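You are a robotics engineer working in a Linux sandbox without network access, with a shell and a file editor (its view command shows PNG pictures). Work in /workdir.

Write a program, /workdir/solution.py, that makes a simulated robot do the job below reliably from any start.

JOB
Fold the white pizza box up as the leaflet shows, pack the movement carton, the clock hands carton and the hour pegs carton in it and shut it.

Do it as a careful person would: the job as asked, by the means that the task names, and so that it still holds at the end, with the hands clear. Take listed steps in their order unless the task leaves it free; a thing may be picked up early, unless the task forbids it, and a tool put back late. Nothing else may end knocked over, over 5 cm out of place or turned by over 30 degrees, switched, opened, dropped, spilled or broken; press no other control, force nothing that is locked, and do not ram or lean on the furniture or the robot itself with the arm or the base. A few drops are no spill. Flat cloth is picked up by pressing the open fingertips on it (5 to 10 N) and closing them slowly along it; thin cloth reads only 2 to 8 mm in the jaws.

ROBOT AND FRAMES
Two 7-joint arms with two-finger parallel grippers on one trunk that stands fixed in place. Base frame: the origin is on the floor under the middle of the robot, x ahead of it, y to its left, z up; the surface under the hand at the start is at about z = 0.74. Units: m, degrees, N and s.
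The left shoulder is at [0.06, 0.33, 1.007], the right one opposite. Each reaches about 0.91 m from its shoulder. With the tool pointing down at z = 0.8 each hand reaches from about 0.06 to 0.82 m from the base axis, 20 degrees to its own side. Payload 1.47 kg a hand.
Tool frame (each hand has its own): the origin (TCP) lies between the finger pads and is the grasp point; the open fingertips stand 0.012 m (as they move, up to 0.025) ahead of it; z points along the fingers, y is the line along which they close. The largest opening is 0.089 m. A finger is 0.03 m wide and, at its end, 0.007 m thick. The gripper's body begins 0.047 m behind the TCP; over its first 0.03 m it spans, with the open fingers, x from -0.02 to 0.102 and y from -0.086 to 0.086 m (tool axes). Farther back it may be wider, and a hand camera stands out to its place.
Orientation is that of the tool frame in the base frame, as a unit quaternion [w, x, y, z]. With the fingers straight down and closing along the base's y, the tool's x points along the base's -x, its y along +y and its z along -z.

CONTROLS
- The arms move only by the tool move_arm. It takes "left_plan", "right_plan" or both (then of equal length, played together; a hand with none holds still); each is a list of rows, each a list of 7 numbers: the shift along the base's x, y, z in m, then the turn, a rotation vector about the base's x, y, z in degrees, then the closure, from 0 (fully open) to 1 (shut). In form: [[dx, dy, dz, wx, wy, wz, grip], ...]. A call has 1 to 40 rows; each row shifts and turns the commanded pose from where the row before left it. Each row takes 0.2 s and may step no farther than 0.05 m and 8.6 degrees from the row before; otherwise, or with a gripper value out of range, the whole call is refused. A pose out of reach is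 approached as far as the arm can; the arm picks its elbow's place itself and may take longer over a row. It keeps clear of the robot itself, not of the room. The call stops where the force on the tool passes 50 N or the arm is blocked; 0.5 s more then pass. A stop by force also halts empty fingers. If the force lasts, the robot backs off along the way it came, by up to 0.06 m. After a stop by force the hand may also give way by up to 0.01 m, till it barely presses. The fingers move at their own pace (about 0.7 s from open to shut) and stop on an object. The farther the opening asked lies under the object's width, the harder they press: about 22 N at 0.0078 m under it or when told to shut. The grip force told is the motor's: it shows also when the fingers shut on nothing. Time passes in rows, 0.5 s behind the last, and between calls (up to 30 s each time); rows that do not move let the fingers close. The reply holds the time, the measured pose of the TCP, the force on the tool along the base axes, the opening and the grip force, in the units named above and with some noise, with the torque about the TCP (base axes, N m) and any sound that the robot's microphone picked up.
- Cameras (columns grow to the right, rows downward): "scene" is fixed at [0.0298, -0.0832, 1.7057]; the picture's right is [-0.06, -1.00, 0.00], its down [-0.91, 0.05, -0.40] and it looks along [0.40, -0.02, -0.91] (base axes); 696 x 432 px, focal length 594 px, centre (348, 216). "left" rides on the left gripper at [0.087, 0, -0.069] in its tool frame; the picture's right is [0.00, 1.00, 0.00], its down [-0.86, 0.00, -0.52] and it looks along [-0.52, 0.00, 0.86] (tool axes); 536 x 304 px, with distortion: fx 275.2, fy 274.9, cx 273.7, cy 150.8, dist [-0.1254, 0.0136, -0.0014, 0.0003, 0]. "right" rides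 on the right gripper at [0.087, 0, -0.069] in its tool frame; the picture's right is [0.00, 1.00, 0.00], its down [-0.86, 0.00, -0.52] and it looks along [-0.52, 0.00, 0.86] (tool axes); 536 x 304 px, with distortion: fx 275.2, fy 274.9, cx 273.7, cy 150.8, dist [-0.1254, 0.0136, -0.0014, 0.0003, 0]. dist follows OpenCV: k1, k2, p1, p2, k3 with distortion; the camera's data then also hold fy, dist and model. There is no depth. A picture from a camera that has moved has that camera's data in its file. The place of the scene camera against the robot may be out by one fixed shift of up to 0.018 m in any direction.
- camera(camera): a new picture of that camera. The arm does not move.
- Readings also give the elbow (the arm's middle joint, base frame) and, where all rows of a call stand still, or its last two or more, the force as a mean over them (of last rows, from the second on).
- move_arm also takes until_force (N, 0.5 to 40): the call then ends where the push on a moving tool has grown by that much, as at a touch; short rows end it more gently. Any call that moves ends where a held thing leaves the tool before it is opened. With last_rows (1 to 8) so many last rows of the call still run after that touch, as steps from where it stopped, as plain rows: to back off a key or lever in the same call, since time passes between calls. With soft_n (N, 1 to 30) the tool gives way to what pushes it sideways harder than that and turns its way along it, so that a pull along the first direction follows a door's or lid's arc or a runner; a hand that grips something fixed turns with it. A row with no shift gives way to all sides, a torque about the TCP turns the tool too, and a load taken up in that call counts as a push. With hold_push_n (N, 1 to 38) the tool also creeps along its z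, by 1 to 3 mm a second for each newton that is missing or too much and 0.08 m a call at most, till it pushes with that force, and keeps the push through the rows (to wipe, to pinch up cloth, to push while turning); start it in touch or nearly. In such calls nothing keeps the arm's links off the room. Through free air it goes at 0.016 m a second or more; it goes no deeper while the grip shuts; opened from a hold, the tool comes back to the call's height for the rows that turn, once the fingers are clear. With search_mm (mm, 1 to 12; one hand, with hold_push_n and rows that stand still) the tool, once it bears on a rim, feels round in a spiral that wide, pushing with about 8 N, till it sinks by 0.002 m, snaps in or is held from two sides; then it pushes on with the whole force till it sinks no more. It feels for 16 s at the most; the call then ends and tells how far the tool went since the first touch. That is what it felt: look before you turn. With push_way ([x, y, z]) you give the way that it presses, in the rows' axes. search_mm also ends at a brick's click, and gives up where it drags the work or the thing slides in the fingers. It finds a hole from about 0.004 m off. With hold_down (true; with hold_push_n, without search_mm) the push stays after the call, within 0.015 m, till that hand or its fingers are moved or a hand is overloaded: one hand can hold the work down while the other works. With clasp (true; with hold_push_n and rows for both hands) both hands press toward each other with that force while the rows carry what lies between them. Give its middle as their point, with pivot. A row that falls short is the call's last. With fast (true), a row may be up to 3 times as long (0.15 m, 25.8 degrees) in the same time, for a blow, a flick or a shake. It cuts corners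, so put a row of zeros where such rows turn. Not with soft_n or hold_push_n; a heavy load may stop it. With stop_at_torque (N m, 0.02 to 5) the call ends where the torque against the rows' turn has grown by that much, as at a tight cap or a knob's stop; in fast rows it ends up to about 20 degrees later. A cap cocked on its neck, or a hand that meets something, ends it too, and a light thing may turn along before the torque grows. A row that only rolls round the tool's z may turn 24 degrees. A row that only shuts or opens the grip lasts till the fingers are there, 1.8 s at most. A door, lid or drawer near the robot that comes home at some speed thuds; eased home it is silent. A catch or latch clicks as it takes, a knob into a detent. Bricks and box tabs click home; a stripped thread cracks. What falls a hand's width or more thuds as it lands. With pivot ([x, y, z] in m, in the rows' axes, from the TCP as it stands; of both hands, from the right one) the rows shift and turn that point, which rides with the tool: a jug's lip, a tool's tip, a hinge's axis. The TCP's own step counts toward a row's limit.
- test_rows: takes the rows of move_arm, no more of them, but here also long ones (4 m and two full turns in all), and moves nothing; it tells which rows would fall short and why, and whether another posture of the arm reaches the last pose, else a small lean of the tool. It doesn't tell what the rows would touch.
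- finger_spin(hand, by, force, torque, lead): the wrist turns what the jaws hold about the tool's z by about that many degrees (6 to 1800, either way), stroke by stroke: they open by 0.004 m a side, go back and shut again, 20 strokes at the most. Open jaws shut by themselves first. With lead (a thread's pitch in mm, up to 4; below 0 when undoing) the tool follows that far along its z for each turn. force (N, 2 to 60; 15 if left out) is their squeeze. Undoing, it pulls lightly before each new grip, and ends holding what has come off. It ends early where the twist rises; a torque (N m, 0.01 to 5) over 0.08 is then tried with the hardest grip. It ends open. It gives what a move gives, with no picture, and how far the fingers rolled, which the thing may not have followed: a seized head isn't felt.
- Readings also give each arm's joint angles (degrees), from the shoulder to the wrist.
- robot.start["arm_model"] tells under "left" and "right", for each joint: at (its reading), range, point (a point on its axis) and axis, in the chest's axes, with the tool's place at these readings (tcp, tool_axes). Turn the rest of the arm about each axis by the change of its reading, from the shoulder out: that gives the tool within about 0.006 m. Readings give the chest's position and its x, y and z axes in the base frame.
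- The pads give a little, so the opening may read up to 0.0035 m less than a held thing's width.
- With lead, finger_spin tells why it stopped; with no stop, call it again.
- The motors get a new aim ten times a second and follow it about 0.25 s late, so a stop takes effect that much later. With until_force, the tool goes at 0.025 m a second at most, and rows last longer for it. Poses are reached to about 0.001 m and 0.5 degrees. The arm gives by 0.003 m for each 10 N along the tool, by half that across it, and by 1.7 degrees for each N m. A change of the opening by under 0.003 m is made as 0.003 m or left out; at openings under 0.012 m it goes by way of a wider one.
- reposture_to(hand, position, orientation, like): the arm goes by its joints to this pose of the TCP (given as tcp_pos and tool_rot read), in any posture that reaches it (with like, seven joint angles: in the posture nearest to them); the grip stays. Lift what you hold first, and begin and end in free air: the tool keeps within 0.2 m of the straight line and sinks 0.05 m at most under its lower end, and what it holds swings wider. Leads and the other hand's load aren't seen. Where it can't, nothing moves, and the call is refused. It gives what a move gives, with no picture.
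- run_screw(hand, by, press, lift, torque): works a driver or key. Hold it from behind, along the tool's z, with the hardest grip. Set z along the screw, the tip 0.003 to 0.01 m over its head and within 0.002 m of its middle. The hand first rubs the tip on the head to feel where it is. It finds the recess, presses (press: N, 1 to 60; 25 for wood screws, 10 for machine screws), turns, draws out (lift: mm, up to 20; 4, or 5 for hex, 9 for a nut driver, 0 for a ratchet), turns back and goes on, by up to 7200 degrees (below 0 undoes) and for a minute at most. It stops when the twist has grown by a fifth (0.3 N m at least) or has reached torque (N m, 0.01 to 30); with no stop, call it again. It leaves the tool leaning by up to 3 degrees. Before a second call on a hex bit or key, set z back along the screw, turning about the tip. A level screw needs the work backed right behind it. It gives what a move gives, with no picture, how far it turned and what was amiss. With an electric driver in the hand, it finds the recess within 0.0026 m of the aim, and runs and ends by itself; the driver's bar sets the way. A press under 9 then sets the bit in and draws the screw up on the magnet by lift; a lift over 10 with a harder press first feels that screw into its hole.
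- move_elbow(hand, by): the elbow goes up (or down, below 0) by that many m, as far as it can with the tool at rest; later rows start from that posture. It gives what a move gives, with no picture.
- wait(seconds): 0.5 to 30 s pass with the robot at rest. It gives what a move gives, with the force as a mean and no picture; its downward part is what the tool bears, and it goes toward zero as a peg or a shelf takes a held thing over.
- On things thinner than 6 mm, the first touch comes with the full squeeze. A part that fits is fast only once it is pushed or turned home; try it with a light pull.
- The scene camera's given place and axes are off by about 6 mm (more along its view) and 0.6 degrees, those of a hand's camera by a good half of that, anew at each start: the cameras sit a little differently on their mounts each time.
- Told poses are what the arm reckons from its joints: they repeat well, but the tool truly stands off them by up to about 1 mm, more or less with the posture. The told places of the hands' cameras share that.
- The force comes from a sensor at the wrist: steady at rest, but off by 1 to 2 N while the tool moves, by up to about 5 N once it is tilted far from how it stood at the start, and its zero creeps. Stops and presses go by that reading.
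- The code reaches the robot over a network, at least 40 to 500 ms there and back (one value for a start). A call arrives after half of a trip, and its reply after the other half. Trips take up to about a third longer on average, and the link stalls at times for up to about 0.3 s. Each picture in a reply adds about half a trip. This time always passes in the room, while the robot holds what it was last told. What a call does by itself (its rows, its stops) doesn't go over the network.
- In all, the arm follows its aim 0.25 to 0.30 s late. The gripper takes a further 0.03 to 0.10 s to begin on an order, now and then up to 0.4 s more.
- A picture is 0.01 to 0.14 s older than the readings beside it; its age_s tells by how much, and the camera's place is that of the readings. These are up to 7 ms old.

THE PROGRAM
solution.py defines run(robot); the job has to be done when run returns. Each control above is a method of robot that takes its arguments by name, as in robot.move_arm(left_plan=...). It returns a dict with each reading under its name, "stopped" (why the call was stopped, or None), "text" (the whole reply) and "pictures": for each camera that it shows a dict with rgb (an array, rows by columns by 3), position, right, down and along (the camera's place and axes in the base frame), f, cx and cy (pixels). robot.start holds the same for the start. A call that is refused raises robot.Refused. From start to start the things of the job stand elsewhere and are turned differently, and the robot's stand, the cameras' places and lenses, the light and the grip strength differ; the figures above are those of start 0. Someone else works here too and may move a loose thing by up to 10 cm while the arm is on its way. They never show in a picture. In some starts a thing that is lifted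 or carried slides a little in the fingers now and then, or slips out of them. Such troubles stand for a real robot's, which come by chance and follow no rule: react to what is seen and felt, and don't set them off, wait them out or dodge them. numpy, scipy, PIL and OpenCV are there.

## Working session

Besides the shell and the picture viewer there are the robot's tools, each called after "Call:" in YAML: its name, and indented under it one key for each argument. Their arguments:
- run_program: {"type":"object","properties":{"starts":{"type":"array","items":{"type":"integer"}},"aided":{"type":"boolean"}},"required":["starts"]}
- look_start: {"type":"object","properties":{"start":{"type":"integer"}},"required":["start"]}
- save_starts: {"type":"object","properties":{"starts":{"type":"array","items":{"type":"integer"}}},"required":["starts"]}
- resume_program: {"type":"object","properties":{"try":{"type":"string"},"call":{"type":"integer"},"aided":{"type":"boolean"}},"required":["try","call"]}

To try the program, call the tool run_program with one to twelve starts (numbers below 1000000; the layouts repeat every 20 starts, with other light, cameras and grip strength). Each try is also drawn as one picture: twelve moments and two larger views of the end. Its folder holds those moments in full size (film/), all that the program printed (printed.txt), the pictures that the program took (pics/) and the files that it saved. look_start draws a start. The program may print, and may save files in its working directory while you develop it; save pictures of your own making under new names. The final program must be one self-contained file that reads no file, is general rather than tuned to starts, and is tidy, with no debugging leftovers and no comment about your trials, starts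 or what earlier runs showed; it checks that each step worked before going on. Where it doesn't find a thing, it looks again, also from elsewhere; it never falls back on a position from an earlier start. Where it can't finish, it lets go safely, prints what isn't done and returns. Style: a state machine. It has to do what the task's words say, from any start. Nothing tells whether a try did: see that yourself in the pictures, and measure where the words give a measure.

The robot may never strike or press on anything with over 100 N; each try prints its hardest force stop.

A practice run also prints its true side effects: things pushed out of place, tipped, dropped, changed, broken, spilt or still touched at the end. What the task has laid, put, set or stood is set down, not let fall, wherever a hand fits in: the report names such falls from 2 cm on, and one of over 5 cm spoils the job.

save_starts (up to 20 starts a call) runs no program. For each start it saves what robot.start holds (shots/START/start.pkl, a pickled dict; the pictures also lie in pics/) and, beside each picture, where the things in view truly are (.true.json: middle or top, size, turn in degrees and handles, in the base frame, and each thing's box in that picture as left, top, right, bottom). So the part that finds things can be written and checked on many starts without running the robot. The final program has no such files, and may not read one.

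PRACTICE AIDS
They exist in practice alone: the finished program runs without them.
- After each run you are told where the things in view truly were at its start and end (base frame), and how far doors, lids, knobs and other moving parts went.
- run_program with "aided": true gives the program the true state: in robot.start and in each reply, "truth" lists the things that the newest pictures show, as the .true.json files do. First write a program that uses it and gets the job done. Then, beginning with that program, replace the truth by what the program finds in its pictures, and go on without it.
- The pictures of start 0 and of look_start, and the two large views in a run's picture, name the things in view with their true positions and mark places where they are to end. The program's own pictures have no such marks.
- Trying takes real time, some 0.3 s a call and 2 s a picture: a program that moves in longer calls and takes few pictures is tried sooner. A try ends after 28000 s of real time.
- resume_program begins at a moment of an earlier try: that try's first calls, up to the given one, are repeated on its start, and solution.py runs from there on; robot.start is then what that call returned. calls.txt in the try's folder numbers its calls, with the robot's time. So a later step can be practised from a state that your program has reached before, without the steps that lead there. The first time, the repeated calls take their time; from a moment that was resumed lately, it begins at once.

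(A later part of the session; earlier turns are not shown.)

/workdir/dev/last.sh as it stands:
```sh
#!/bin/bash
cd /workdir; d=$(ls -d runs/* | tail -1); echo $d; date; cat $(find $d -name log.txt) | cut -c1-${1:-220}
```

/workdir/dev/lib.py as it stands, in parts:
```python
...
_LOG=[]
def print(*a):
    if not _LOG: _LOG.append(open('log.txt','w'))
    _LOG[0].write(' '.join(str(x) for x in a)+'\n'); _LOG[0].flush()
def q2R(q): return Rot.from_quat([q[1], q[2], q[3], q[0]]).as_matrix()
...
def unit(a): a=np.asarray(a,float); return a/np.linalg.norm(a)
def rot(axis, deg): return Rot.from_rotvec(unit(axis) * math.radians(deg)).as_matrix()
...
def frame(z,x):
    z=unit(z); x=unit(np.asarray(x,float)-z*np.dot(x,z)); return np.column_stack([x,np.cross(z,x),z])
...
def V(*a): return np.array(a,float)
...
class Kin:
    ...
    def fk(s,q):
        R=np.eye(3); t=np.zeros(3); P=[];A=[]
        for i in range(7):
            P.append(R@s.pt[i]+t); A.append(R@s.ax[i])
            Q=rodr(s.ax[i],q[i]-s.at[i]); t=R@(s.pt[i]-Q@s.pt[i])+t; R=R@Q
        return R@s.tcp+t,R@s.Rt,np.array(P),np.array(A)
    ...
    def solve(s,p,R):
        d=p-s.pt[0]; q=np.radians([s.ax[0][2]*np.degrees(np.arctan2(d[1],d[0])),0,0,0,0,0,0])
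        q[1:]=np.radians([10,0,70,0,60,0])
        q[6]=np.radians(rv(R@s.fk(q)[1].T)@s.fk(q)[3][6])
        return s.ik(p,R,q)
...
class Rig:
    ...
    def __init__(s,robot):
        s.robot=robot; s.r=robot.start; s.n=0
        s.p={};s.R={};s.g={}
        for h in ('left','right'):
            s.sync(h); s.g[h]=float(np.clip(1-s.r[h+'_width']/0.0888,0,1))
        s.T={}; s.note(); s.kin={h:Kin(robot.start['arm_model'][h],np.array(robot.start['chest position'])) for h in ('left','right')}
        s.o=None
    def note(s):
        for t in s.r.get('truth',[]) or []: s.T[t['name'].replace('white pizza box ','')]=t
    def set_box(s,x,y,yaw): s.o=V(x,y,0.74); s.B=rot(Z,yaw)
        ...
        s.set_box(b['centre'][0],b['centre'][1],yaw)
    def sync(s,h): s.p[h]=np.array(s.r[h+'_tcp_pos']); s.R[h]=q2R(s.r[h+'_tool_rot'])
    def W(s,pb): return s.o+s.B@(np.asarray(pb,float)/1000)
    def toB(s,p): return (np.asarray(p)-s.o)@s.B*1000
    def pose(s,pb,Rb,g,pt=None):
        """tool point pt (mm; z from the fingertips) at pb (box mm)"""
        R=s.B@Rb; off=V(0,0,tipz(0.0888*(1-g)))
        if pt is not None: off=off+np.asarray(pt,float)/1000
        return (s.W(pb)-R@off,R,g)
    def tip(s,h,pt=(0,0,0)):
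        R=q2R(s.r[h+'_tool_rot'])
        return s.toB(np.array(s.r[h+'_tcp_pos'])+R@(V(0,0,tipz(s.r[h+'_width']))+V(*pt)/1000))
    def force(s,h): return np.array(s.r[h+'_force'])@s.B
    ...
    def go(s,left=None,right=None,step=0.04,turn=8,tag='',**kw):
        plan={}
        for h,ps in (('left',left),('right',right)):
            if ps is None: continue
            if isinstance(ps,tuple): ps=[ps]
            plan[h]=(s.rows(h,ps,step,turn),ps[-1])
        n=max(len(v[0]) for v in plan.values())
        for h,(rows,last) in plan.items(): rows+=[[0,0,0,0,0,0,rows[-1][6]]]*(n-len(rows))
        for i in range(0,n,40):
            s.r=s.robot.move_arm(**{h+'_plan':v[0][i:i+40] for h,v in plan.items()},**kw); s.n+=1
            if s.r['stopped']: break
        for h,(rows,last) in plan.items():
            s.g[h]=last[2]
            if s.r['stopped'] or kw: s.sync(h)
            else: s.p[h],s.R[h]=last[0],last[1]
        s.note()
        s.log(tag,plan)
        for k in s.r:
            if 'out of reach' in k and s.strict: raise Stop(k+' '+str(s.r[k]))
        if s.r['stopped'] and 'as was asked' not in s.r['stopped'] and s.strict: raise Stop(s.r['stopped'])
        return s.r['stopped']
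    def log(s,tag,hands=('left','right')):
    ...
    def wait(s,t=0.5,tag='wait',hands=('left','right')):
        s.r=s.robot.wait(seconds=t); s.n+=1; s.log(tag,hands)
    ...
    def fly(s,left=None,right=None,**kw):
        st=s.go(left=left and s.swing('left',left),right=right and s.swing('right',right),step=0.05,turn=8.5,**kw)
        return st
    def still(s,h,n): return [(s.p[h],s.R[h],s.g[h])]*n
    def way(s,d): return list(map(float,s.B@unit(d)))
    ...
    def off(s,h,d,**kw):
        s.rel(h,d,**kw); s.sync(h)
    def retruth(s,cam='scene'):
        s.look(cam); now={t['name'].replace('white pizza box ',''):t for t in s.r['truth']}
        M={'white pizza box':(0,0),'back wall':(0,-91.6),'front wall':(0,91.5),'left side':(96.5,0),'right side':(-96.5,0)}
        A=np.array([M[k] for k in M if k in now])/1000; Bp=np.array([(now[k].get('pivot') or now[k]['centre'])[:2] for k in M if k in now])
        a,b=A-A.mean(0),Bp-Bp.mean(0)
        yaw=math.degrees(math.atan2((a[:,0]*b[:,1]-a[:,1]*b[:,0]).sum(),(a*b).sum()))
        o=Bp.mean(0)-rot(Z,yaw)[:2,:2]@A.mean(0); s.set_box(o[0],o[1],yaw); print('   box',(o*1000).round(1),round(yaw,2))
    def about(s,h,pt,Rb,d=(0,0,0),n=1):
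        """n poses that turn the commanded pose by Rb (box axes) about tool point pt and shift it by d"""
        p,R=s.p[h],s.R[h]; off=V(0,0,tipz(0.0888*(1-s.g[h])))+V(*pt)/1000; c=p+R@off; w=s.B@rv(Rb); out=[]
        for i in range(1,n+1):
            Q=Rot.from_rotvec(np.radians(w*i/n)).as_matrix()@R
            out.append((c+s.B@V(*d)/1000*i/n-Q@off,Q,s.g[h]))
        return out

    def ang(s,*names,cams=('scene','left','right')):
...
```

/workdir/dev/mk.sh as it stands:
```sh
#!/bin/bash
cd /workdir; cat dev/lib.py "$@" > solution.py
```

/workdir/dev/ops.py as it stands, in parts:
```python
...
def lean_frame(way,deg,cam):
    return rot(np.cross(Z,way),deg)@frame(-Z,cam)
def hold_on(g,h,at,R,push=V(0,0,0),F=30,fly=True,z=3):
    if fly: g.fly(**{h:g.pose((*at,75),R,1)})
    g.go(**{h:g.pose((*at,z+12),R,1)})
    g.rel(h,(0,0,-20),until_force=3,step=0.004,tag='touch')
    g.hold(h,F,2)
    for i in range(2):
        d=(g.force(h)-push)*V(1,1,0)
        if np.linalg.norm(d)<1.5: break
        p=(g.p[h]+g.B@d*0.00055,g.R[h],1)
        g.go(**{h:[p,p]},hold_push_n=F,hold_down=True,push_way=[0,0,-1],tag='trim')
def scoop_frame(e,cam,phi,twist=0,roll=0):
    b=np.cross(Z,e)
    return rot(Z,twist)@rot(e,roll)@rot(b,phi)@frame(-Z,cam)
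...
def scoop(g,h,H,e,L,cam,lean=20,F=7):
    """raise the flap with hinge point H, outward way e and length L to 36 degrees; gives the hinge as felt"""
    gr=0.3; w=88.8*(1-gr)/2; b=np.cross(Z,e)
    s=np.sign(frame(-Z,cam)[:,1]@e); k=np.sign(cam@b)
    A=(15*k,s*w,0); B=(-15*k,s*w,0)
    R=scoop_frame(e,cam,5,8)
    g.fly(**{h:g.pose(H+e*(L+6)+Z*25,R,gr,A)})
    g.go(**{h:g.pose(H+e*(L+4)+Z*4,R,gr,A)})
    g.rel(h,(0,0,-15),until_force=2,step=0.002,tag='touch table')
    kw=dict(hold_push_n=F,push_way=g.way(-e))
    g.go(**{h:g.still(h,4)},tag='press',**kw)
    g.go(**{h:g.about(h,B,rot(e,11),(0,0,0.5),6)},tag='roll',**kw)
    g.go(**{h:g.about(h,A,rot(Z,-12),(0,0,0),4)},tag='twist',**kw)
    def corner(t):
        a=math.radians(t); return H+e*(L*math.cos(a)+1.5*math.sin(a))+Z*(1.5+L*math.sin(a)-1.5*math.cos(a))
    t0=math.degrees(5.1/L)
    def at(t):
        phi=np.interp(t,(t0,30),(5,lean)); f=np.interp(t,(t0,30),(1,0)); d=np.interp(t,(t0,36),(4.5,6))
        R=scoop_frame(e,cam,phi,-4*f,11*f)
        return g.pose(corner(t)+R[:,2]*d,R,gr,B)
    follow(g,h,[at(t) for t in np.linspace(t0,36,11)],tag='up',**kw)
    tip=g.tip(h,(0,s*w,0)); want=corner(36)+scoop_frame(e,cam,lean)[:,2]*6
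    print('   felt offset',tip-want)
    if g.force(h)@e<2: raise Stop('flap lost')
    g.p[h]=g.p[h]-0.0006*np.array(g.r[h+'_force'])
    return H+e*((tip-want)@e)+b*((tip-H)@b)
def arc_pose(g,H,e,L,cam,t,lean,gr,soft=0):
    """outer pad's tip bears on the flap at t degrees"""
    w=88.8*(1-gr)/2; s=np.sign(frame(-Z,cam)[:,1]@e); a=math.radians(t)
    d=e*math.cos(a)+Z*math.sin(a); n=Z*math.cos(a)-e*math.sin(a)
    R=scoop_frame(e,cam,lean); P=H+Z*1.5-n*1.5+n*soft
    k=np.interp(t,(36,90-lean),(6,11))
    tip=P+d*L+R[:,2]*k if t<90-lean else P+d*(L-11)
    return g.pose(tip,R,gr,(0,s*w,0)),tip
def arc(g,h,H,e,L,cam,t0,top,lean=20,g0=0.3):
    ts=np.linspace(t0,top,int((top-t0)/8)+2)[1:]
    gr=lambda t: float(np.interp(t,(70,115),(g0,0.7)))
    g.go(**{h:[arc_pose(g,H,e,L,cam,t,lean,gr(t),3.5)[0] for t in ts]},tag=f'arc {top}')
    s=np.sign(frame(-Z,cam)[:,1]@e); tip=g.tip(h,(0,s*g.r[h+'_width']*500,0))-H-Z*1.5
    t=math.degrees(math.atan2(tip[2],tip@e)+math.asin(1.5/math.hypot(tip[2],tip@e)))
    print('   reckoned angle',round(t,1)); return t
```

Call:
resume_program:
  try: "015_start0"
  call: 10
  aided: true

```text
start 0: the program ran to its end; ended at 58 s after 34 calls; force stops 0; side effects: set box is still touched; picture: runs/023_start0/film.png
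truly, at the start (base frame, m): white pizza box middle [0.423, -0.136, 0.741], turned -174.0 degrees; movement carton middle [0.559, 0.179, 0.763], turned 100.0 degrees; white pizza box inside top [0.423, -0.138, 0.743], turned -174.0 degrees; clock hands carton middle [0.475, 0.163, 0.76], turned 100.0 degrees; hour pegs carton middle [0.401, 0.15, 0.761], turned 100.0 degrees; box folding leaflet middle [0.672, -0.198, 0.873], turned -84.0 degrees; white pizza box left side middle [0.543, -0.123, 0.741], turned to 0.0 degrees (shut 90.0, open 0.0); white pizza box left back ear middle [0.556, -0.238, 0.741], turned to 0.0 degrees (shut 90.0, open 0.0); white pizza box back wall middle [0.436, -0.252, 0.741], turned to -0.0 degrees (shut 90.0, open 0.0); white pizza box left front ear middle [0.53, -0.006, 0.741], turned to -0.0 degrees (shut 90.0, open 0.0); order goods board middle [0.48, 0.164, 0.746], turned 100.0 degrees; white pizza box front wall middle [0.41, -0.021, 0.741], turned to -0.0 degrees (shut 90.0, open 0.0); white pizza box left lid wing middle [0.559, -0.353, 0.741], turned to 0.0 degrees (shut 90.0, open 0.0); white pizza box wall top middle [0.407, 0.007, 0.741], turned to -0.0 degrees (shut 90.0, open 0.0); white pizza box lid middle [0.449, -0.362, 0.741], turned to 0.0 degrees (shut 90.0, open 0.0); white pizza box right side middle [0.303, -0.15, 0.741], turned to 0.0 degrees (shut 90.0, open 0.0)
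truly, at the end (base frame, m): white pizza box middle [0.377, -0.159, 0.741], turned -173.0 degrees; movement carton middle [0.559, 0.179, 0.763], turned 100.0 degrees; white pizza box inside top [0.377, -0.16, 0.743], turned -173.0 degrees; clock hands carton middle [0.475, 0.163, 0.76], turned 100.0 degrees; hour pegs carton middle [0.401, 0.15, 0.761], turned 100.0 degrees; white pizza box right side middle [0.274, -0.171, 0.765], turned to 72.6 degrees (shut 90.0, open 0.0); white pizza box left side middle [0.497, -0.144, 0.742], turned to 0.0 degrees (shut 90.0, open 0.0); white pizza box back wall middle [0.391, -0.274, 0.741], turned to 0.0 degrees (shut 90.0, open 0.0); white pizza box right front ear middle [0.259, -0.055, 0.765], turned to -0.6 degrees (shut 90.0, open 0.0); white pizza box front wall middle [0.363, -0.043, 0.742], turned to 0.0 degrees (shut 90.0, open 0.0); white pizza box left back ear middle [0.511, -0.259, 0.742], turned to 0.0 degrees (shut 90.0, open 0.0); white pizza box right back ear middle [0.288, -0.286, 0.765], turned to -0.5 degrees (shut 90.0, open 0.0); white pizza box wall top middle [0.359, -0.016, 0.742], turned to -0.0 degrees (shut 90.0, open 0.0); white pizza box left front ear middle [0.483, -0.027, 0.742], turned to 0.0 degrees (shut 90.0, open 0.0); white pizza box inner wall middle [0.356, 0.012, 0.742], turned to -0.0 degrees (shut 90.0, open 0.0); white pizza box lid middle [0.405, -0.384, 0.741], turned to -0.0 degrees (shut 90.0, open 0.0)
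truly, parts that move: white pizza box left side turns from 90 (shut) to 0 (open) degrees: 0 at the start, 0 to 0 on the way, 0 at the end; white pizza box left back ear turns from 90 (shut) to 0 (open) degrees: 0 at the start, 0 to 0 on the way, 0 at the end; white pizza box back wall turns from 90 (shut) to 0 (open) degrees: -0 at the start, -0 to -0 on the way, 0 at the end; white pizza box left front ear turns from 90 (shut) to 0 (open) degrees: -0 at the start, -0 to -0 on the way, 0 at the end; white pizza box front wall turns from 90 (shut) to 0 (open) degrees: -0 at the start, -0 to -0 on the way, 0 at the end; white pizza box left lid wing turns from 90 (shut) to 0 (open) degrees: 0 at the start, 0 to 0 on the way, 0 at the end; white pizza box wall top turns from 90 (shut) to 0 (open) degrees: -0 at the start, -0 to -0 on the way, -0 at the end; white pizza box lid turns from 90 (shut) to 0 (open) degrees: 0 at the start, 0 to 0 on the way, -0 at the end
```

```bash
cd /workdir; dev/last.sh 170
```

```text
runs/023_start0
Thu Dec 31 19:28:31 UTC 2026
[1] look scene  ([0.377, -0.159, 0.741], -173.0, 0) {}
   box [ 377.  -158.6] 6.88
[2] 16.0  | r tip[26.8 -7.9 28.9] err[ -5.8  -2.  -13. ] rot0.8 F[-0.2  0.4  0.2] w88.8
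[3] 18.3  | r tip[20.  -0.3 75. ] err[ 0.  -0.4 -0.1] rot0.4 F[ 0.4 -0.  -1. ] w0.0
[4] 19.3  | r tip[20.4 -0.2 15.2] err[ 0.4 -0.4  0.1] rot0.5 F[ 0.5  0.6 -0.4] w0.0
[5] 20.8 touch | r tip[20.3 -0.3  5.3] err[0. 0. 0.] rot0.0 F[0.2 0.5 1.2] w0.0 STOP touch
[6] 21.8 hold | r tip[20.2 -0.5  3.4] err[0. 0. 0.] rot0.0 F[-6.9 -2.  26.7] w0.0
[7] 22.9 trim | r tip[20.3 -0.4  3.4] err[0. 0. 0.] rot0.0 F[-0.5  1.4 27.2] w0.0
[8] 23.9 trim | r tip[20.3 -0.5  3.4] err[0. 0. 0.] rot0.0 F[ 1.7  1.3 27.9] w0.0
[9] 25.9  | l tip[-123.    19.    28.3] err[ 0.1 -0.2  0.5] rot0.5 F[-0.  -0.2 -0.2] w62.7
[10] 26.9  | l tip[-121.5   19.2    6.8] err[-0.3  0.  -0. ] rot0.4 F[-0.  -0.2 -0.2] w62.7
[11] 28.2 touch table | l tip[-121.4   19.3    3.1] err[0. 0. 0.] rot0.0 F[-0.2 -0.2 -0.2] w62.7 STOP touch
[12] 29.7 press | l tip[-114.9   18.3    3.4] err[0. 0. 0.] rot0.0 F[-5.6 -0.3  0.1] w64.1
[13] 31.5 roll | l tip[-114.4   18.4    5. ] err[0. 0. 0.] rot0.0 F[-6.  -1.8 -1.4] w64.1
[14] 32.9 twist | l tip[-113.1   12.4    5.2] err[0. 0. 0.] rot0.0 F[-8.8 -0.9 -1.3] w64.7
[15] 35.6 up | l tip[-106.4   15.4   27.7] err[0. 0. 0.] rot0.0 F[-7.6  0.1 -1.8] w64.4
   felt offset [-1.1 15.5 -1. ]
[16] 38.6 arc 125 | l tip[-61.7  14.7  37.9] err[-0.5 -0.7  3.6] rot0.3 F[-2.9  0.3  4.2] w27.7
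   reckoned angle 125.8
   angles {'rs': 123.4}
[18] 39.7  | l tip[-74.6  15.9  75.1] err[1.4 0.4 0.8] rot0.4 F[-0.  -0.1 -0.1] w26.9
   angles {'rs': 61.5}
[20] 40.9  | l tip[-117.7   15.2   51.7] err[ 0.1 -0.4 -0.1] rot0.5 F[-0.2  0.1 -0.3] w26.9
[21] 41.7  | l tip[-118.1   14.3   32.1] err[-0.2 -1.2  0.4] rot0.3 F[-0.3 -0.2  0.2] w26.9
[22] 44.9 arc 135 | l tip[-56.6  14.4  32.3] err[-0.4 -1.1  2.4] rot0.2 F[-2.8  0.   3.5] w27.7
   reckoned angle 136.7
   angles {'rs': 133.9}
[24] 46.2  | l tip[-71.4  14.7  70.4] err[-0.2 -0.7  0.6] rot0.2 F[-0.2  0.  -0.1] w26.9
   angles {'rs': 67.4}
[26] 47.4  | l tip[-114.2   16.1   54. ] err[-0.2  0.7 -0.5] rot0.3 F[-0.2 -0.1 -0.2] w26.9
[27] 48.2  | l tip[-113.6   15.8   34.1] err[ 0.4  0.4 -0.4] rot0.3 F[-0.2 -0.2  0. ] w26.9
[28] 51.2 arc 145 | l tip[-54.7  14.7  29.4] err[-2.4 -0.7  4.8] rot0.4 F[-5.3  4.   9.6] w28.0
   reckoned angle 141.7
   angles {'rs': 139.1, 'rfe': -7.7, 'rbe': -7.6}
[30] 52.5  | l tip[-66.7  16.5  63.7] err[ 0.5  1.1 -0.8] rot0.3 F[-0.2  0.  -0.3] w26.9
   angles {'rs': 72.7, 'rfe': -0.6}
[32] 58.2 wait | l tip[-66.9  16.3  63.8] err[-0.2 -0.3  0.1] rot0.0 F[-0.1  0.  -0.1] w26.9 | r tip[20.5 -0.6  3.4] err[ 0.3 -0.1  0. ] rot0.0 F[ 1.4  1.1 30.1] w0.0
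   angles {'rs': 72.6, 'rfe': -0.6}
[34] look scene  ([0.377, -0.159, 0.741], -173.0, 0) {'rs': 72.6, 'rfe': -0.6}
   box [ 377.  -158.8] 6.86
```

```bash
cd /workdir; cat > dev/e2.py <<'E'
def main(robot):
    g=Rig(robot); g.retruth(); h='left'; g.g['right']=1; g.g['left']=0.7
    H=V(-97.6,15.5,0); e=-X; cam=-Y; L=49.1
    g.p[h]=g.p[h]-0.0006*np.array(g.r[h+'_force'])
    for hold in (10,20,0,0,30):
        for i in range(hold//10): g.wait(10,hands=[h])
        g.ang('right side',cams=['scene'])
        g.off(h,(-15,0,40)); rest,=g.ang('right side',cams=['scene']); print('=== hold',hold,'rest',rest)
        if hold==30: break
        t0=rest-15
        p,_=arc_pose(g,H,e,L,cam,t0,12,0.7); g.go(left=[(p[0]+Z*0.02,p[1],0.7),p])
        arc(g,h,H,e,L,cam,t0,125,12,0.7)
    g.wait(10); g.ang('right side',cams=['scene'])
E
dev/mk.sh dev/ops.py dev/e2.py
```

```text
(no output)
```

Call:
resume_program:
  try: "023_start0"
  call: 26
  aided: true

```text
start 0: the program ran to its end; ended at 134 s after 32 calls; force stops 0; side effects: set box is still touched; picture: runs/024_start0/film.png
truly, at the start (base frame, m): white pizza box middle [0.423, -0.136, 0.741], turned -174.0 degrees; movement carton middle [0.559, 0.179, 0.763], turned 100.0 degrees; white pizza box inside top [0.423, -0.138, 0.743], turned -174.0 degrees; clock hands carton middle [0.475, 0.163, 0.76], turned 100.0 degrees; hour pegs carton middle [0.401, 0.15, 0.761], turned 100.0 degrees; box folding leaflet middle [0.672, -0.198, 0.873], turned -84.0 degrees; white pizza box left side middle [0.543, -0.123, 0.741], turned to 0.0 degrees (shut 90.0, open 0.0); white pizza box left back ear middle [0.556, -0.238, 0.741], turned to 0.0 degrees (shut 90.0, open 0.0); white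 pizza box back wall middle [0.436, -0.252, 0.741], turned to -0.0 degrees (shut 90.0, open 0.0); white pizza box left front ear middle [0.53, -0.006, 0.741], turned to -0.0 degrees (shut 90.0, open 0.0); order goods board middle [0.48, 0.164, 0.746], turned 100.0 degrees; white pizza box front wall middle [0.41, -0.021, 0.741], turned to -0.0 degrees (shut 90.0, open 0.0); white pizza box left lid wing middle [0.559, -0.353, 0.741], turned to 0.0 degrees (shut 90.0, open 0.0); white pizza box wall top middle [0.407, 0.007, 0.741], turned to -0.0 degrees (shut 90.0, open 0.0); white pizza box lid middle [0.449, -0.362, 0.741], turned to 0.0 degrees (shut 90.0, open 0.0); white pizza box right side middle [0.303, -0.15, 0.741], turned to 0.0 degrees (shut 90.0, open 0.0)
truly, at the end (base frame, m): white pizza box middle [0.377, -0.159, 0.741], turned -173.0 degrees; movement carton middle [0.559, 0.179, 0.763], turned 100.0 degrees; white pizza box inside top [0.377, -0.16, 0.743], turned -173.0 degrees; clock hands carton middle [0.475, 0.163, 0.76], turned 100.0 degrees; hour pegs carton middle [0.401, 0.15, 0.761], turned 100.0 degrees; white pizza box right side middle [0.274, -0.171, 0.765], turned to 73.5 degrees (shut 90.0, open 0.0); white pizza box left side middle [0.497, -0.144, 0.742], turned to 0.0 degrees (shut 90.0, open 0.0); white pizza box back wall middle [0.391, -0.274, 0.741], turned to 0.0 degrees (shut 90.0, open 0.0); white pizza box right front ear middle [0.26, -0.055, 0.765], turned to 0.0 degrees (shut 90.0, open 0.0); white pizza box front wall middle [0.363, -0.043, 0.742], turned to 0.0 degrees (shut 90.0, open 0.0); white pizza box left back ear middle [0.511, -0.259, 0.742], turned to 0.0 degrees (shut 90.0, open 0.0); white pizza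 box right back ear middle [0.289, -0.286, 0.765], turned to 0.0 degrees (shut 90.0, open 0.0); white pizza box wall top middle [0.36, -0.016, 0.742], turned to -0.0 degrees (shut 90.0, open 0.0); white pizza box left front ear middle [0.483, -0.027, 0.742], turned to 0.0 degrees (shut 90.0, open 0.0); white pizza box inner wall middle [0.356, 0.012, 0.742], turned to -0.0 degrees (shut 90.0, open 0.0); white pizza box lid middle [0.405, -0.384, 0.741], turned to -0.0 degrees (shut 90.0, open 0.0)
truly, parts that move: white pizza box left side turns from 90 (shut) to 0 (open) degrees: 0 at the start, 0 to 0 on the way, 0 at the end; white pizza box left back ear turns from 90 (shut) to 0 (open) degrees: 0 at the start, 0 to 0 on the way, 0 at the end; white pizza box back wall turns from 90 (shut) to 0 (open) degrees: -0 at the start, -0 to -0 on the way, 0 at the end; white pizza box left front ear turns from 90 (shut) to 0 (open) degrees: -0 at the start, -0 to -0 on the way, 0 at the end; white pizza box front wall turns from 90 (shut) to 0 (open) degrees: -0 at the start, -0 to -0 on the way, 0 at the end; white pizza box left lid wing turns from 90 (shut) to 0 (open) degrees: 0 at the start, 0 to 0 on the way, 0 at the end; white pizza box wall top turns from 90 (shut) to 0 (open) degrees: -0 at the start, -0 to -0 on the way, -0 at the end; white pizza box lid turns from 90 (shut) to 0 (open) degrees: 0 at the start, 0 to 0 on the way, -0 at the end
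```

```bash
cd /workdir; dev/last.sh 130
```

```text
runs/024_start0
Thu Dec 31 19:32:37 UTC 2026
[1] look scene  ([0.377, -0.159, 0.741], -173.0, 0) {'rs': 123.3}
   box [ 377.  -158.6] 6.88
[2] 49.3 wait | l tip[-60.9  14.6  36.8] err[-0.8  0.2  1.3] rot0.1 F[-2.   0.2  3.4] w27.2
   angles {'rs': 124.5}
[4] 50.4  | l tip[-74.5  15.6  74.9] err[ 0.6  1.1 -0.6] rot0.2 F[-0.3  0.  -0.3] w26.9
   angles {'rs': 73.4}
=== hold 10 rest 73.4
[6] 51.6  | l tip[-110.8   14.8   37.6] err[-1.1 -0.8  0.8] rot0.3 F[-0.2 -0.1 -0.2] w26.9
[7] 54.0 arc 125 | l tip[-62.2  14.6  36.3] err[-1.1 -1.1  1.9] rot0.3 F[-2.8  0.4  2.6] w27.7
   reckoned angle 126.7
[8] 64.6 wait | l tip[-62.1  14.6  36.2] err[-1.  -1.1  1.8] rot0.3 F[-2.3  0.5  2.7] w27.7
[9] 75.2 wait | l tip[-62.1  14.6  36.2] err[-1.  -1.1  1.8] rot0.3 F[-2.3  0.3  2.8] w27.7
   angles {'rs': 123.7}
[11] 76.3  | l tip[-76.1  15.8  74.6] err[-0.   0.1  0.3] rot0.4 F[ 0.1 -0.  -0.3] w26.9
   angles {'rs': 73.4}
=== hold 20 rest 73.4
[13] 77.6  | l tip[-110.2   15.    36.6] err[-0.5 -0.4 -0.2] rot0.5 F[ 0.2 -0.  -0.1] w26.9
[14] 80.1 arc 125 | l tip[-61.6  14.6  35.6] err[-0.5 -0.8  1.2] rot0.4 F[-2.2  0.2  3. ] w27.7
   reckoned angle 128.0
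   angles {'rs': 125.0}
[16] 81.2  | l tip[-75.9  15.5  73.8] err[ 0.1  0.1 -0.5] rot0.4 F[0.2 0.1 0.1] w26.9
   angles {'rs': 73.5}
=== hold 0 rest 73.5
[18] 82.5  | l tip[-110.    15.    36.9] err[-0.2 -0.5  0.1] rot0.2 F[ 0.1  0.1 -0.2] w26.9
[19] 85.0 arc 125 | l tip[-62.   14.5  35.9] err[-0.8 -1.   1.6] rot0.3 F[-2.1 -1.3  1.9] w27.7
   reckoned angle 127.1
   angles {'rs': 124.0}
[21] 86.1  | l tip[-76.2  15.7  74.6] err[-0.   0.1  0.3] rot0.2 F[ 0.1  0.3 -0.2] w26.9
   angles {'rs': 73.5}
=== hold 0 rest 73.5
[23] 87.4  | l tip[-109.7   15.    36.6] err[ 0.  -0.6 -0.2] rot0.2 F[ 0.1 -0.1 -0.4] w26.9
[24] 89.9 arc 125 | l tip[-61.7  14.4  36. ] err[-0.5 -1.1  1.7] rot0.3 F[-2.2 -0.5  2.9] w27.7
   reckoned angle 127.4
[25] 100.5 wait | l tip[-61.6  14.3  36. ] err[-0.4 -1.1  1.7] rot0.3 F[-2.1 -0.7  2.9] w27.2
[26] 111.0 wait | l tip[-61.6  14.3  36. ] err[-0.4 -1.1  1.7] rot0.3 F[-2.1 -0.6  2.7] w27.7
[27] 121.6 wait | l tip[-61.6  14.3  36. ] err[-0.4 -1.1  1.7] rot0.3 F[-2.1 -0.5  2.7] w27.2
   angles {'rs': 124.2}
[29] 122.8  | l tip[-75.7  15.6  74.5] err[0.4 0.1 0.2] rot0.2 F[ 0.   0.  -0.1] w26.9
   angles {'rs': 73.5}
=== hold 30 rest 73.5
[31] 133.5 wait | l tip[-75.9  15.2  74.6] err[-0.2 -0.4  0.1] rot0.0 F[0.1 0.1 0. ] w26.9 | r tip[20.5 -0.6  3.6] err[ 0.1 -0.2  
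   angles {'rs': 73.5}
```

```bash
cd /workdir; cat >> dev/ops.py <<'E'
def fold(g,h,name,H,e,L,cam,top,hold=4,lean=12):
    H=scoop(g,h,H,e,L,cam,lean=lean)
    arc(g,h,H,e,L,cam,36,top,lean); g.wait(hold,hands=[h]); g.ang(name)
    g.off(h,e*15+Z*45); return g.ang(name)[0]
def carry(g,h,H,e,cam,t,goal,r=20):
    R=scoop_frame(e,cam,90-t)
    P=lambda r,gr,lift=0: g.pose(H+Z*(1.5+lift)-R[:,2]*r,R,gr)
    g.fly(**{h:P(75,0.6)}); g.go(**{h:P(r,0.6)},step=0.02); g.go(**{h:P(r,1)},tag='pinch')
    up=P(r,1,2); g.set_box(*goal)
    g.go(**{h:[up,P(r,1,2),P(r,1,0.5)]},step=0.015,turn=4,tag='carry')
    g.go(**{h:P(r,0.6,0.5)},tag='open'); g.go(**{h:P(80,0.6)})
def ear(g,h,su,sv,side,cam,top=155,hold=3,lean=None):
    R=frame(-Z,cam) if lean is None else lean_frame(*lean,cam)
    H=V(su*(96.5+25*math.cos(math.radians(side))),sv*88,0)
    def at(t,z=20):
        a=math.radians(t); d=sv*Y*math.cos(a)-su*X*math.sin(a); n=-su*X*math.cos(a)-sv*Y*math.sin(a)
        k=15*abs(n@R[:,0])+7*abs(n@R[:,1])
        return g.pose(H+38*d-(k+1.5)*n+Z*z,R,1)
    g.fly(**{h:at(-22,80)}); g.go(**{h:at(-22)},step=0.03)
    g.go(**{h:[at(t) for t in np.linspace(-10,top,14)]},tag='ear'); g.wait(hold,hands=[h])
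    name=('left' if su>0 else 'right')+(' front' if sv>0 else ' back')+' ear'
    g.ang(name,cams=['scene'])
    g.go(**{h:[at(t) for t in np.linspace(top,95,5)]+[at(95,80)]},tag='back'); g.ang(name,cams=['scene'])
E
cat > dev/e2.py <<'E'
def main(robot):
    g=Rig(robot); g.retruth(); h='left'; g.g['right']=1; g.g['left']=0.7
    H=V(-97.6,15.5,0); e=-X; cam=-Y; L=49.1
    g.p[h]=g.p[h]-0.0006*np.array(g.r[h+'_force'])
    arc(g,h,H,e,L,cam,125,139,12,0.7); g.wait(4,hands=[h]); g.ang('right side')
    g.off(h,(-15,0,45)); t,=g.ang('right side')
    g.off('right',(0,0,40)); g.fly(right=g.pose((100,-150,150),frame(-Z,-Y),0.3))
    carry(g,'left',V(-96.5,0,0),-X,-Y,t,(0.362,-0.16,5)); g.retruth()
    hold_on(g,'left',(-10,0),lean_frame(V(-0.5,1,0),30,V(-1,-0.5,0)),-3*X)
    t2=fold(g,'right','left side',V(96.5,15,0),X,49.1,-Y,138)
    g.retruth()
    g.off('left',(0,0,30)); hold_on(g,'left',(0,30),lean_frame(Y,30,-X),F=15,fly=True)
    ear(g,'right',1,-1,t2,-Y); ear(g,'right',-1,-1,t,-Y,lean=(X,15))
    g.retruth()
E
dev/mk.sh dev/ops.py dev/e2.py
```

```text
(no output)
```

Call:
resume_program:
  try: "023_start0"
  call: 26
  aided: true

```text
start 0: the program ran to its end; ended at 79 s after 28 calls; force stops 0; side effects: set box is still touched; picture: runs/025_start0/film.png
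truly, at the start (base frame, m): white pizza box middle [0.423, -0.136, 0.741], turned -174.0 degrees; movement carton middle [0.559, 0.179, 0.763], turned 100.0 degrees; white pizza box inside top [0.423, -0.138, 0.743], turned -174.0 degrees; clock hands carton middle [0.475, 0.163, 0.76], turned 100.0 degrees; hour pegs carton middle [0.401, 0.15, 0.761], turned 100.0 degrees; box folding leaflet middle [0.672, -0.198, 0.873], turned -84.0 degrees; white pizza box left side middle [0.543, -0.123, 0.741], turned to 0.0 degrees (shut 90.0, open 0.0); white pizza box left back ear middle [0.556, -0.238, 0.741], turned to 0.0 degrees (shut 90.0, open 0.0); white pizza box back wall middle [0.436, -0.252, 0.741], turned to -0.0 degrees (shut 90.0, open 0.0); white pizza box left front ear middle [0.53, -0.006, 0.741], turned to -0.0 degrees (shut 90.0, open 0.0); order goods board middle [0.48, 0.164, 0.746], turned 100.0 degrees; white pizza box front wall middle [0.41, -0.021, 0.741], turned to -0.0 degrees (shut 90.0, open 0.0); white pizza box left lid wing middle [0.559, -0.353, 0.741], turned to 0.0 degrees (shut 90.0, open 0.0); white pizza box wall top middle [0.407, 0.007, 0.741], turned to -0.0 degrees (shut 90.0, open 0.0); white pizza box lid middle [0.449, -0.362, 0.741], turned to 0.0 degrees (shut 90.0, open 0.0); white pizza box right side middle [0.303, -0.15, 0.741], turned to 0.0 degrees (shut 90.0, open 0.0)
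truly, at the end (base frame, m): white pizza box middle [0.362, -0.16, 0.741], turned -175.0 degrees; movement carton middle [0.559, 0.179, 0.763], turned 100.0 degrees; white pizza box inside top [0.362, -0.162, 0.743], turned -175.0 degrees; clock hands carton middle [0.475, 0.163, 0.76], turned 100.0 degrees; hour pegs carton middle [0.401, 0.15, 0.761], turned 100.0 degrees; white pizza box left side middle [0.483, -0.149, 0.741], turned to -0.0 degrees (shut 90.0, open 0.0); white pizza box right side middle [0.261, -0.17, 0.766], turned to 78.1 degrees (shut 90.0, open 0.0); white pizza box front wall middle [0.352, -0.044, 0.742], turned to 0.0 degrees (shut 90.0, open 0.0); white pizza box back wall middle [0.373, -0.276, 0.741], turned to 0.0 degrees (shut 90.0, open 0.0); white pizza box left back ear middle [0.493, -0.265, 0.742], turned to 1.0 degrees (shut 90.0, open 0.0); white pizza box wall top middle [0.349, -0.017, 0.742], turned to -0.0 degrees (shut 90.0, open 0.0); white pizza box right front ear middle [0.25, -0.053, 0.765], turned to -1.1 degrees (shut 90.0, open 0.0); white pizza box left front ear middle [0.472, -0.032, 0.742], turned to 0.0 degrees (shut 90.0, open 0.0); white pizza box right back ear middle [0.271, -0.285, 0.765], turned to -1.2 degrees (shut 90.0, open 0.0); white pizza box inner wall middle [0.347, 0.011, 0.742], turned to -0.0 degrees (shut 90.0, open 0.0); white pizza box left lid wing middle [0.494, -0.38, 0.742], turned to 0.0 degrees (shut 90.0, open 0.0)
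truly, parts that move: white pizza box left side turns from 90 (shut) to 0 (open) degrees: 0 at the start, 0 to 2.6 on the way, -0 at the end; white pizza box left back ear turns from 90 (shut) to 0 (open) degrees: 0 at the start, 0 to 1 on the way, 1 at the end; white pizza box back wall turns from 90 (shut) to 0 (open) degrees: -0 at the start, -0.1 to -0 on the way, 0 at the end; white pizza box left front ear turns from 90 (shut) to 0 (open) degrees: -0 at the start, -0 to -0 on the way, 0 at the end; white pizza box front wall turns from 90 (shut) to 0 (open) degrees: -0 at the start, -0 to -0 on the way, 0 at the end; white pizza box left lid wing turns from 90 (shut) to 0 (open) degrees: 0 at the start, 0 to 0 on the way, 0 at the end; white pizza box wall top turns from 90 (shut) to 0 (open) degrees: -0 at the start, -0 to -0 on the way, -0 at the end; white pizza box lid turns from 90 (shut) to 0 (open) degrees: 0 at the start, 0 to 0.1 on the way, 0 at the end
```

```bash
cd /workdir; dev/last.sh 150
```

```text
runs/025_start0
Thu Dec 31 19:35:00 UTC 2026
[1] look scene  ([0.377, -0.159, 0.741], -173.0, 0) {'rs': 123.3}
   box [ 377.  -158.6] 6.88
[2] 39.8 arc 139 | l tip[-56.1  14.6  31.5] err[-1.7 -0.9  3.7] rot0.4 F[-3.  -0.6  6.2] w27.7
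   reckoned angle 138.2
[3] 44.3 wait | l tip[-55.8  14.6  31.2] err[-1.4 -0.9  3.4] rot0.4 F[-2.4 -0.3  5.5] w27.2
   angles {'rs': 136.0, 'rfe': -3.0, 'rbe': -3.0}
[5] 45.5  | l tip[-69.2  16.9  72.3] err[ 0.1  1.3 -0.5] rot0.6 F[-0.2 -0.2 -0.1] w26.9
   angles {'rs': 78.2, 'rfe': -1.1, 'rbe': -1.2}
[7] 46.5  | r tip[11.5 -0.1 30.6] err[ -8.8   0.5 -13. ] rot0.7 F[ 0.3  0.4 -1.1] w0.0
[8] 50.7  | r tip[ 100.5 -151.3  149.9] err[ 0.4 -1.3 -0.1] rot0.4 F[-0.3  0.6 -0.2] w61.9
[9] 51.7  | l tip[-112.1   -0.7   74.7] err[-0.1 -0.8 -0.2] rot0.5 F[-0.1 -0.2 -0.2] w36.1
[10] 53.0  | l tip[-100.2   -0.4   21.5] err[ 0.6 -0.4  0.4] rot0.4 F[-0.4  0.1 -0.1] w36.1
[11] 54.2 pinch | l tip[-100.    -0.4   21.3] err[ 0.7 -0.5  0.5] rot0.4 F[-0.2  0.1 -0.2] w2.8
[12] 55.6 carry | l tip[-100.5   -0.3   21.7] err[ 0.2 -0.4  0.4] rot0.5 F[ 0.1 -0.2 -0.1] w2.8
[13] 56.6 open | l tip[-100.5   -0.3   21.8] err[ 0.2 -0.4  0.2] rot0.5 F[ 0.1 -0.1 -0.2] w36.1
[14] 57.7  | l tip[-112.9    0.6   79.6] err[ 0.1  0.5 -0.2] rot0.5 F[ 0.1 -0.  -0.3] w36.1
[15] look scene  ([0.362, -0.16, 0.742], -175.0, 0) {'rs': 78.1, 'rfe': -1.1}
   box [ 362. -160.] 5.2
[16] 60.2  | l tip[-10.   -0.4  75. ] err[ 0.  -0.6  0.1] rot0.4 F[-0.2  0.  -0.6] w0.0
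[17] 61.3  | l tip[-9.5 -0.7 15.7] err[ 0.5 -0.8  0.7] rot0.4 F[-0.2  0.4 -0.9] w0.0
[18] 62.8 touch | l tip[-9.4 -0.6  5.3] err[0. 0. 0.] rot0.0 F[ 0.4 -0.2  0. ] w0.0 STOP touch
[19] 63.9 hold | l tip[-9.4 -1.   3.9] err[0. 0. 0.] rot0.0 F[-2.7  8.2 19.8] w0.0
[20] 64.9 trim | l tip[-9.3 -1.1  3.7] err[0. 0. 0.] rot0.0 F[-2.8  3.3 26. ] w0.0
[21] 65.9 trim | l tip[-9.4 -1.   3.7] err[0. 0. 0.] rot0.0 F[-3.2  3.1 28.6] w0.0
[22] 68.4  | r tip[123.9  -6.   27.5] err[ 0.8 -1.9 -0.1] rot0.3 F[ 0.1  0.1 -0.4] w61.9
[23] 70.0  | r tip[121.9  -6.1   6.8] err[ 0.8 -2.   0.2] rot0.5 F[ 0.   0.2 -0.5] w61.9
[24] 71.3 touch table | r tip[121.4  -5.6   3.2] err[0. 0. 0.] rot0.0 F[ 0.4  0.1 -0.4] w61.9 STOP touch
[25] 72.8 press | r tip[115.7  -5.1   5.4] err[0. 0. 0.] rot0.0 F[ 6.   1.  -0.4] w63.6
[26] 74.6 roll | r tip[108.4  -5.7   7.6] err[0. 0. 0.] rot0.0 F[1.5 0.2 2.2] w62.7
[27] 76.0 twist | r tip[101.3   0.7   7.5] err[0. 0. 0.] rot0.0 F[1.5 0.7 2.2] w62.7
[28] 78.7 up | r tip[65.3 -1.4 29.1] err[0. 0. 0.] rot0.0 F[ 0.7  0.1 -0.2] w61.9
   felt offset [-40.  -16.3   0.4]
STOPPED flap lost
```

```bash
cd /workdir; cat > dev/comp.py <<'E'
import sys,pickle,re,numpy as np
exec(open('dev/lib.py').read().replace("def print(*a)","def print_(*a)"))
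s=pickle.load(open('shots/0/start.pkl','rb'))
kin={h:Kin(s['arm_model'][h],np.array(s['chest position'])) for h in ('left','right')}
def C(h,q,kp=(1500,1500,1000,1000,1000,800,800)):
    p,R,P,A=kin[h].fk(np.radians(q)); p=p+R[:,2]*0.02
    J=np.cross(A,p-P).T
    return J@np.diag(1/np.array(kp))@J.T+R@np.diag([.15e-3,.15e-3,.3e-3])@R.T
J=[eval(l) for l in open('runs/025_start0/joints.txt')]
np.set_printoptions(precision=2)
B=rot(Z,6.88)
print(J[1][:3])
print(B.T@C('right',J[1][2])@B@V(1.4,1.1,30.1)*1000, 'obs 8.8 -0.5 13.0')
print(B.T@C('left',J[1][1])@B*1000)
B=rot(Z,5.2)
for j in J:
    if j[0] in('press','hold'): print(j[:3]); h='right' if j[0]=='press' else 'left'; print(B.T@C(h,j[2 if h=='right' else 1])@B*1000)
Cm=B.T@C('left',[j for j in J if j[0]=='hold'][0][1])@B*1000
f=np.linalg.solve(Cm,Z); print(f/f[2]*19.8,'obs -2.7 8.2 19.8')
E
python dev/comp.py
```

```text
('wait', [44.1, 28.0, 22.9, 113.0, -34.4, 42.0, 7.1], [-11.7, 21.0, 25.9, 131.3, 19.3, 50.0, -53.1])
[ 6.5  -0.06 11.72] obs 8.8 -0.5 13.0
[[ 0.69  0.11  0.05]
 [ 0.11  0.52 -0.26]
 [ 0.05 -0.26  0.62]]
('hold', [54.2, 31.0, -5.1, 118.9, -90.7, -6.5, -5.0], [-9.9, -2.7, 14.1, 129.8, 0.8, 52.6, 86.8])
[[ 0.8   0.13  0.08]
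 [ 0.13  0.51 -0.2 ]
 [ 0.08 -0.2   0.62]]
('press', [49.1, 31.5, 0.7, 116.3, -105.6, -4.3, 8.4], [3.4, 20.9, 18.9, 127.8, -9.8, 37.0, 106.2])
[[ 0.56 -0.02  0.25]
 [-0.02  0.56  0.07]
 [ 0.25  0.07  0.52]]
[-3.32  8.36 19.8 ] obs -2.7 8.2 19.8
```

```bash
cd /workdir; python - <<'E'
s=open('dev/lib.py').read()
s=s.replace("""    def sync(s,h): s.p[h]=np.array(s.r[h+'_tcp_pos']); s.R[h]=q2R(s.r[h+'_tool_rot'])
""","""    def sync(s,h):
        s.p[h]=np.array(s.r[h+'_tcp_pos']); s.R[h]=q2R(s.r[h+'_tool_rot'])
        f=np.array(s.r[h+'_force'])
        if np.linalg.norm(f)>1.6: s.p[h]=s.p[h]-s.C(h)@f
    def C(s,h):
        p,R,P,A=s.kin[h].fk(np.radians(s.r[h+'_joint angles'])); J=np.cross(A,p+R[:,2]*0.02-P).T
        return 1.05*(J@np.diag(1/V(1500,1500,1000,1000,1000,800,800))@J.T+R@np.diag([.15e-3,.15e-3,.3e-3])@R.T)
    def give(s,h,f):
        \"\"\"box mm that the tool gives under the box-frame force f\"\"\"
        return s.B.T@s.C(h)@s.B@f*1000
""")
s=s.replace("""        s.p={};s.R={};s.g={}
""","""        s.p={};s.R={};s.g={}
        s.kin={h:Kin(robot.start['arm_model'][h],np.array(robot.start['chest position'])) for h in ('left','right')}
""")
s=s.replace("s.T={}; s.note(); s.kin={h:Kin(robot.start['arm_model'][h],np.array(robot.start['chest position'])) for h in ('left','right')}","s.T={}; s.note()")
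s=s.replace("""            if s.r['stopped'] or kw: s.sync(h)
            else: s.p[h],s.R[h]=last[0],last[1]
        s.note()
        s.log(tag,plan)
""","""            s.p[h],s.R[h]=last[0],last[1]
        s.note()
        s.log(tag,plan)
        for h in plan: s.sync(h)
""")
open('dev/lib.py','w').write(s)
s=open('dev/ops.py').read()
a=s.index("    g.hold(h,F,2)"); b=s.index("def scoop_frame")
s=s[:a]+'''    f=push+Z*F; way=-unit(g.give(h,f))
    g.go(**{h:g.still(h,4)},hold_push_n=float(-f@way),hold_down=True,push_way=g.way(way),tag='hold')
'''+s[b:]
s=s.replace("""    g.go(**{h:g.still(h,4)},tag='press',**kw)
    g.go(**{h:g.about(h,B""","""    sink=max(0,g.give(h,e*F+Z*0.5)[2]); print('   sink',round(sink,2))
    g.go(**{h:g.about(h,A,np.eye(3),-Z*sink,2)+g.about(h,A,np.eye(3),-Z*sink,1)*2},tag='press',**kw)
    g.go(**{h:g.about(h,B""")
s=s.replace("""    g.p[h]=g.p[h]-0.0006*np.array(g.r[h+'_force'])
""","")
s=s.replace("def arc_pose(g,H,e,L,cam,t,lean,gr,soft=0):","def arc_pose(g,H,e,L,cam,t,lean,gr,h=None):")
s=s.replace("P=H+Z*1.5-n*1.5+n*soft","P=H+Z*1.5-n*1.5\n    if h: P=P+g.give(h,n*np.interp(t,(36,125),(6,4.5)))")
s=s.replace("gr(t),3.5)","gr(t),h)")
open('dev/ops.py','w').write(s)
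E
cat > dev/e2.py <<'E'
def main(robot):
    g=Rig(robot); g.retruth(); t=78
    hold_on(g,'left',(-10,0),lean_frame(V(-1,0.5,0),20,V(-0.5,-1,0)),-3*X)
    t2=fold(g,'right','left side',V(96.5,15,0),X,49.1,-Y,138)
    g.retruth()
    g.off('left',(0,0,30)); hold_on(g,'left',(0,40),lean_frame(Y,15,X),F=15,fly=True)
    ear(g,'right',1,-1,t2,-Y); ear(g,'right',-1,-1,t,-Y,lean=(X,15))
    g.retruth()
E
dev/mk.sh dev/ops.py dev/e2.py; sed -n 40,43p runs/025_start0/calls.txt
```

```text
40 57.7 s move_arm
41 57.8 s camera
42 60.2 s move_arm
43 61.3 s move_arm
```

Call:
resume_program:
  try: "025_start0"
  call: 41
  aided: true

```text
start 0: the program ran to its end; ended at 88 s after 20 calls; force stops 1, the hardest at 59 N; side effects: none; picture: runs/026_start0/film.png
truly, at the start (base frame, m): white pizza box middle [0.423, -0.136, 0.741], turned -174.0 degrees; movement carton middle [0.559, 0.179, 0.763], turned 100.0 degrees; white pizza box inside top [0.423, -0.138, 0.743], turned -174.0 degrees; clock hands carton middle [0.475, 0.163, 0.76], turned 100.0 degrees; hour pegs carton middle [0.401, 0.15, 0.761], turned 100.0 degrees; box folding leaflet middle [0.672, -0.198, 0.873], turned -84.0 degrees; white pizza box left side middle [0.543, -0.123, 0.741], turned to 0.0 degrees (shut 90.0, open 0.0); white pizza box left back ear middle [0.556, -0.238, 0.741], turned to 0.0 degrees (shut 90.0, open 0.0); white pizza box back wall middle [0.436, -0.252, 0.741], turned to -0.0 degrees (shut 90.0, open 0.0); white pizza box left front ear middle [0.53, -0.006, 0.741], turned to -0.0 degrees (shut 90.0, open 0.0); order goods board middle [0.48, 0.164, 0.746], turned 100.0 degrees; white pizza box front wall middle [0.41, -0.021, 0.741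], turned to -0.0 degrees (shut 90.0, open 0.0); white pizza box left lid wing middle [0.559, -0.353, 0.741], turned to 0.0 degrees (shut 90.0, open 0.0); white pizza box wall top middle [0.407, 0.007, 0.741], turned to -0.0 degrees (shut 90.0, open 0.0); white pizza box lid middle [0.449, -0.362, 0.741], turned to 0.0 degrees (shut 90.0, open 0.0); white pizza box right side middle [0.303, -0.15, 0.741], turned to 0.0 degrees (shut 90.0, open 0.0)
truly, at the end (base frame, m): white pizza box middle [0.362, -0.159, 0.742], turned -175.0 degrees; movement carton middle [0.559, 0.179, 0.763], turned 100.0 degrees; white pizza box inside top [0.362, -0.161, 0.743], turned -175.0 degrees; clock hands carton middle [0.475, 0.163, 0.76], turned 100.0 degrees; hour pegs carton middle [0.401, 0.15, 0.761], turned 100.0 degrees; white pizza box left side middle [0.463, -0.15, 0.766], turned to 77.0 degrees (shut 90.0, open 0.0); white pizza box right side middle [0.26, -0.168, 0.766], turned to 78.1 degrees (shut 90.0, open 0.0); white pizza box left front ear middle [0.453, -0.033, 0.765], turned to -0.1 degrees (shut 90.0, open 0.0); white pizza box right front ear middle [0.249, -0.051, 0.765], turned to -1.1 degrees (shut 90.0, open 0.0); white pizza box front wall middle [0.351, -0.043, 0.742], turned to 0.0 degrees (shut 90.0, open 0.0); white pizza box left back ear middle [0.474, -0.265, 0.765], turned to -0.1 degrees (shut 90.0, open 0.0); white pizza box right back ear middle [0.271, -0.284, 0.765], turned to -1.2 degrees (shut 90.0, open 0.0); white pizza box wall top middle [0.348, -0.015, 0.742], turned to -0.0 degrees (shut 90.0, open 0.0); white pizza box back wall middle [0.372, -0.275, 0.742], turned to 0.0 degrees (shut 90.0, open 0.0); white pizza box inner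 wall middle [0.346, 0.012, 0.742], turned to -0.0 degrees (shut 90.0, open 0.0); box folding leaflet middle [0.672, -0.198, 0.873], turned -84.0 degrees
truly, parts that move: white pizza box left side turns from 90 (shut) to 0 (open) degrees: 0 at the start, 0 to 134.2 on the way, 77 at the end; white pizza box left back ear turns from 90 (shut) to 0 (open) degrees: 0 at the start, -0.1 to 0 on the way, -0.1 at the end; white pizza box back wall turns from 90 (shut) to 0 (open) degrees: -0 at the start, -0.1 to -0 on the way, 0 at the end; white pizza box left front ear turns from 90 (shut) to 0 (open) degrees: -0 at the start, -0.1 to -0 on the way, -0.1 at the end; white pizza box front wall turns from 90 (shut) to 0 (open) degrees: -0 at the start, -0 to -0 on the way, 0 at the end; white pizza box left lid wing turns from 90 (shut) to 0 (open) degrees: 0 at the start, 0 to 0 on the way, 0 at the end; white pizza box wall top turns from 90 (shut) to 0 (open) degrees: -0 at the start, -0 to -0 on the way, -0 at the end; white pizza box lid turns from 90 (shut) to 0 (open) degrees: 0 at the start, 0 to 0.1 on the way, -0 at the end
```

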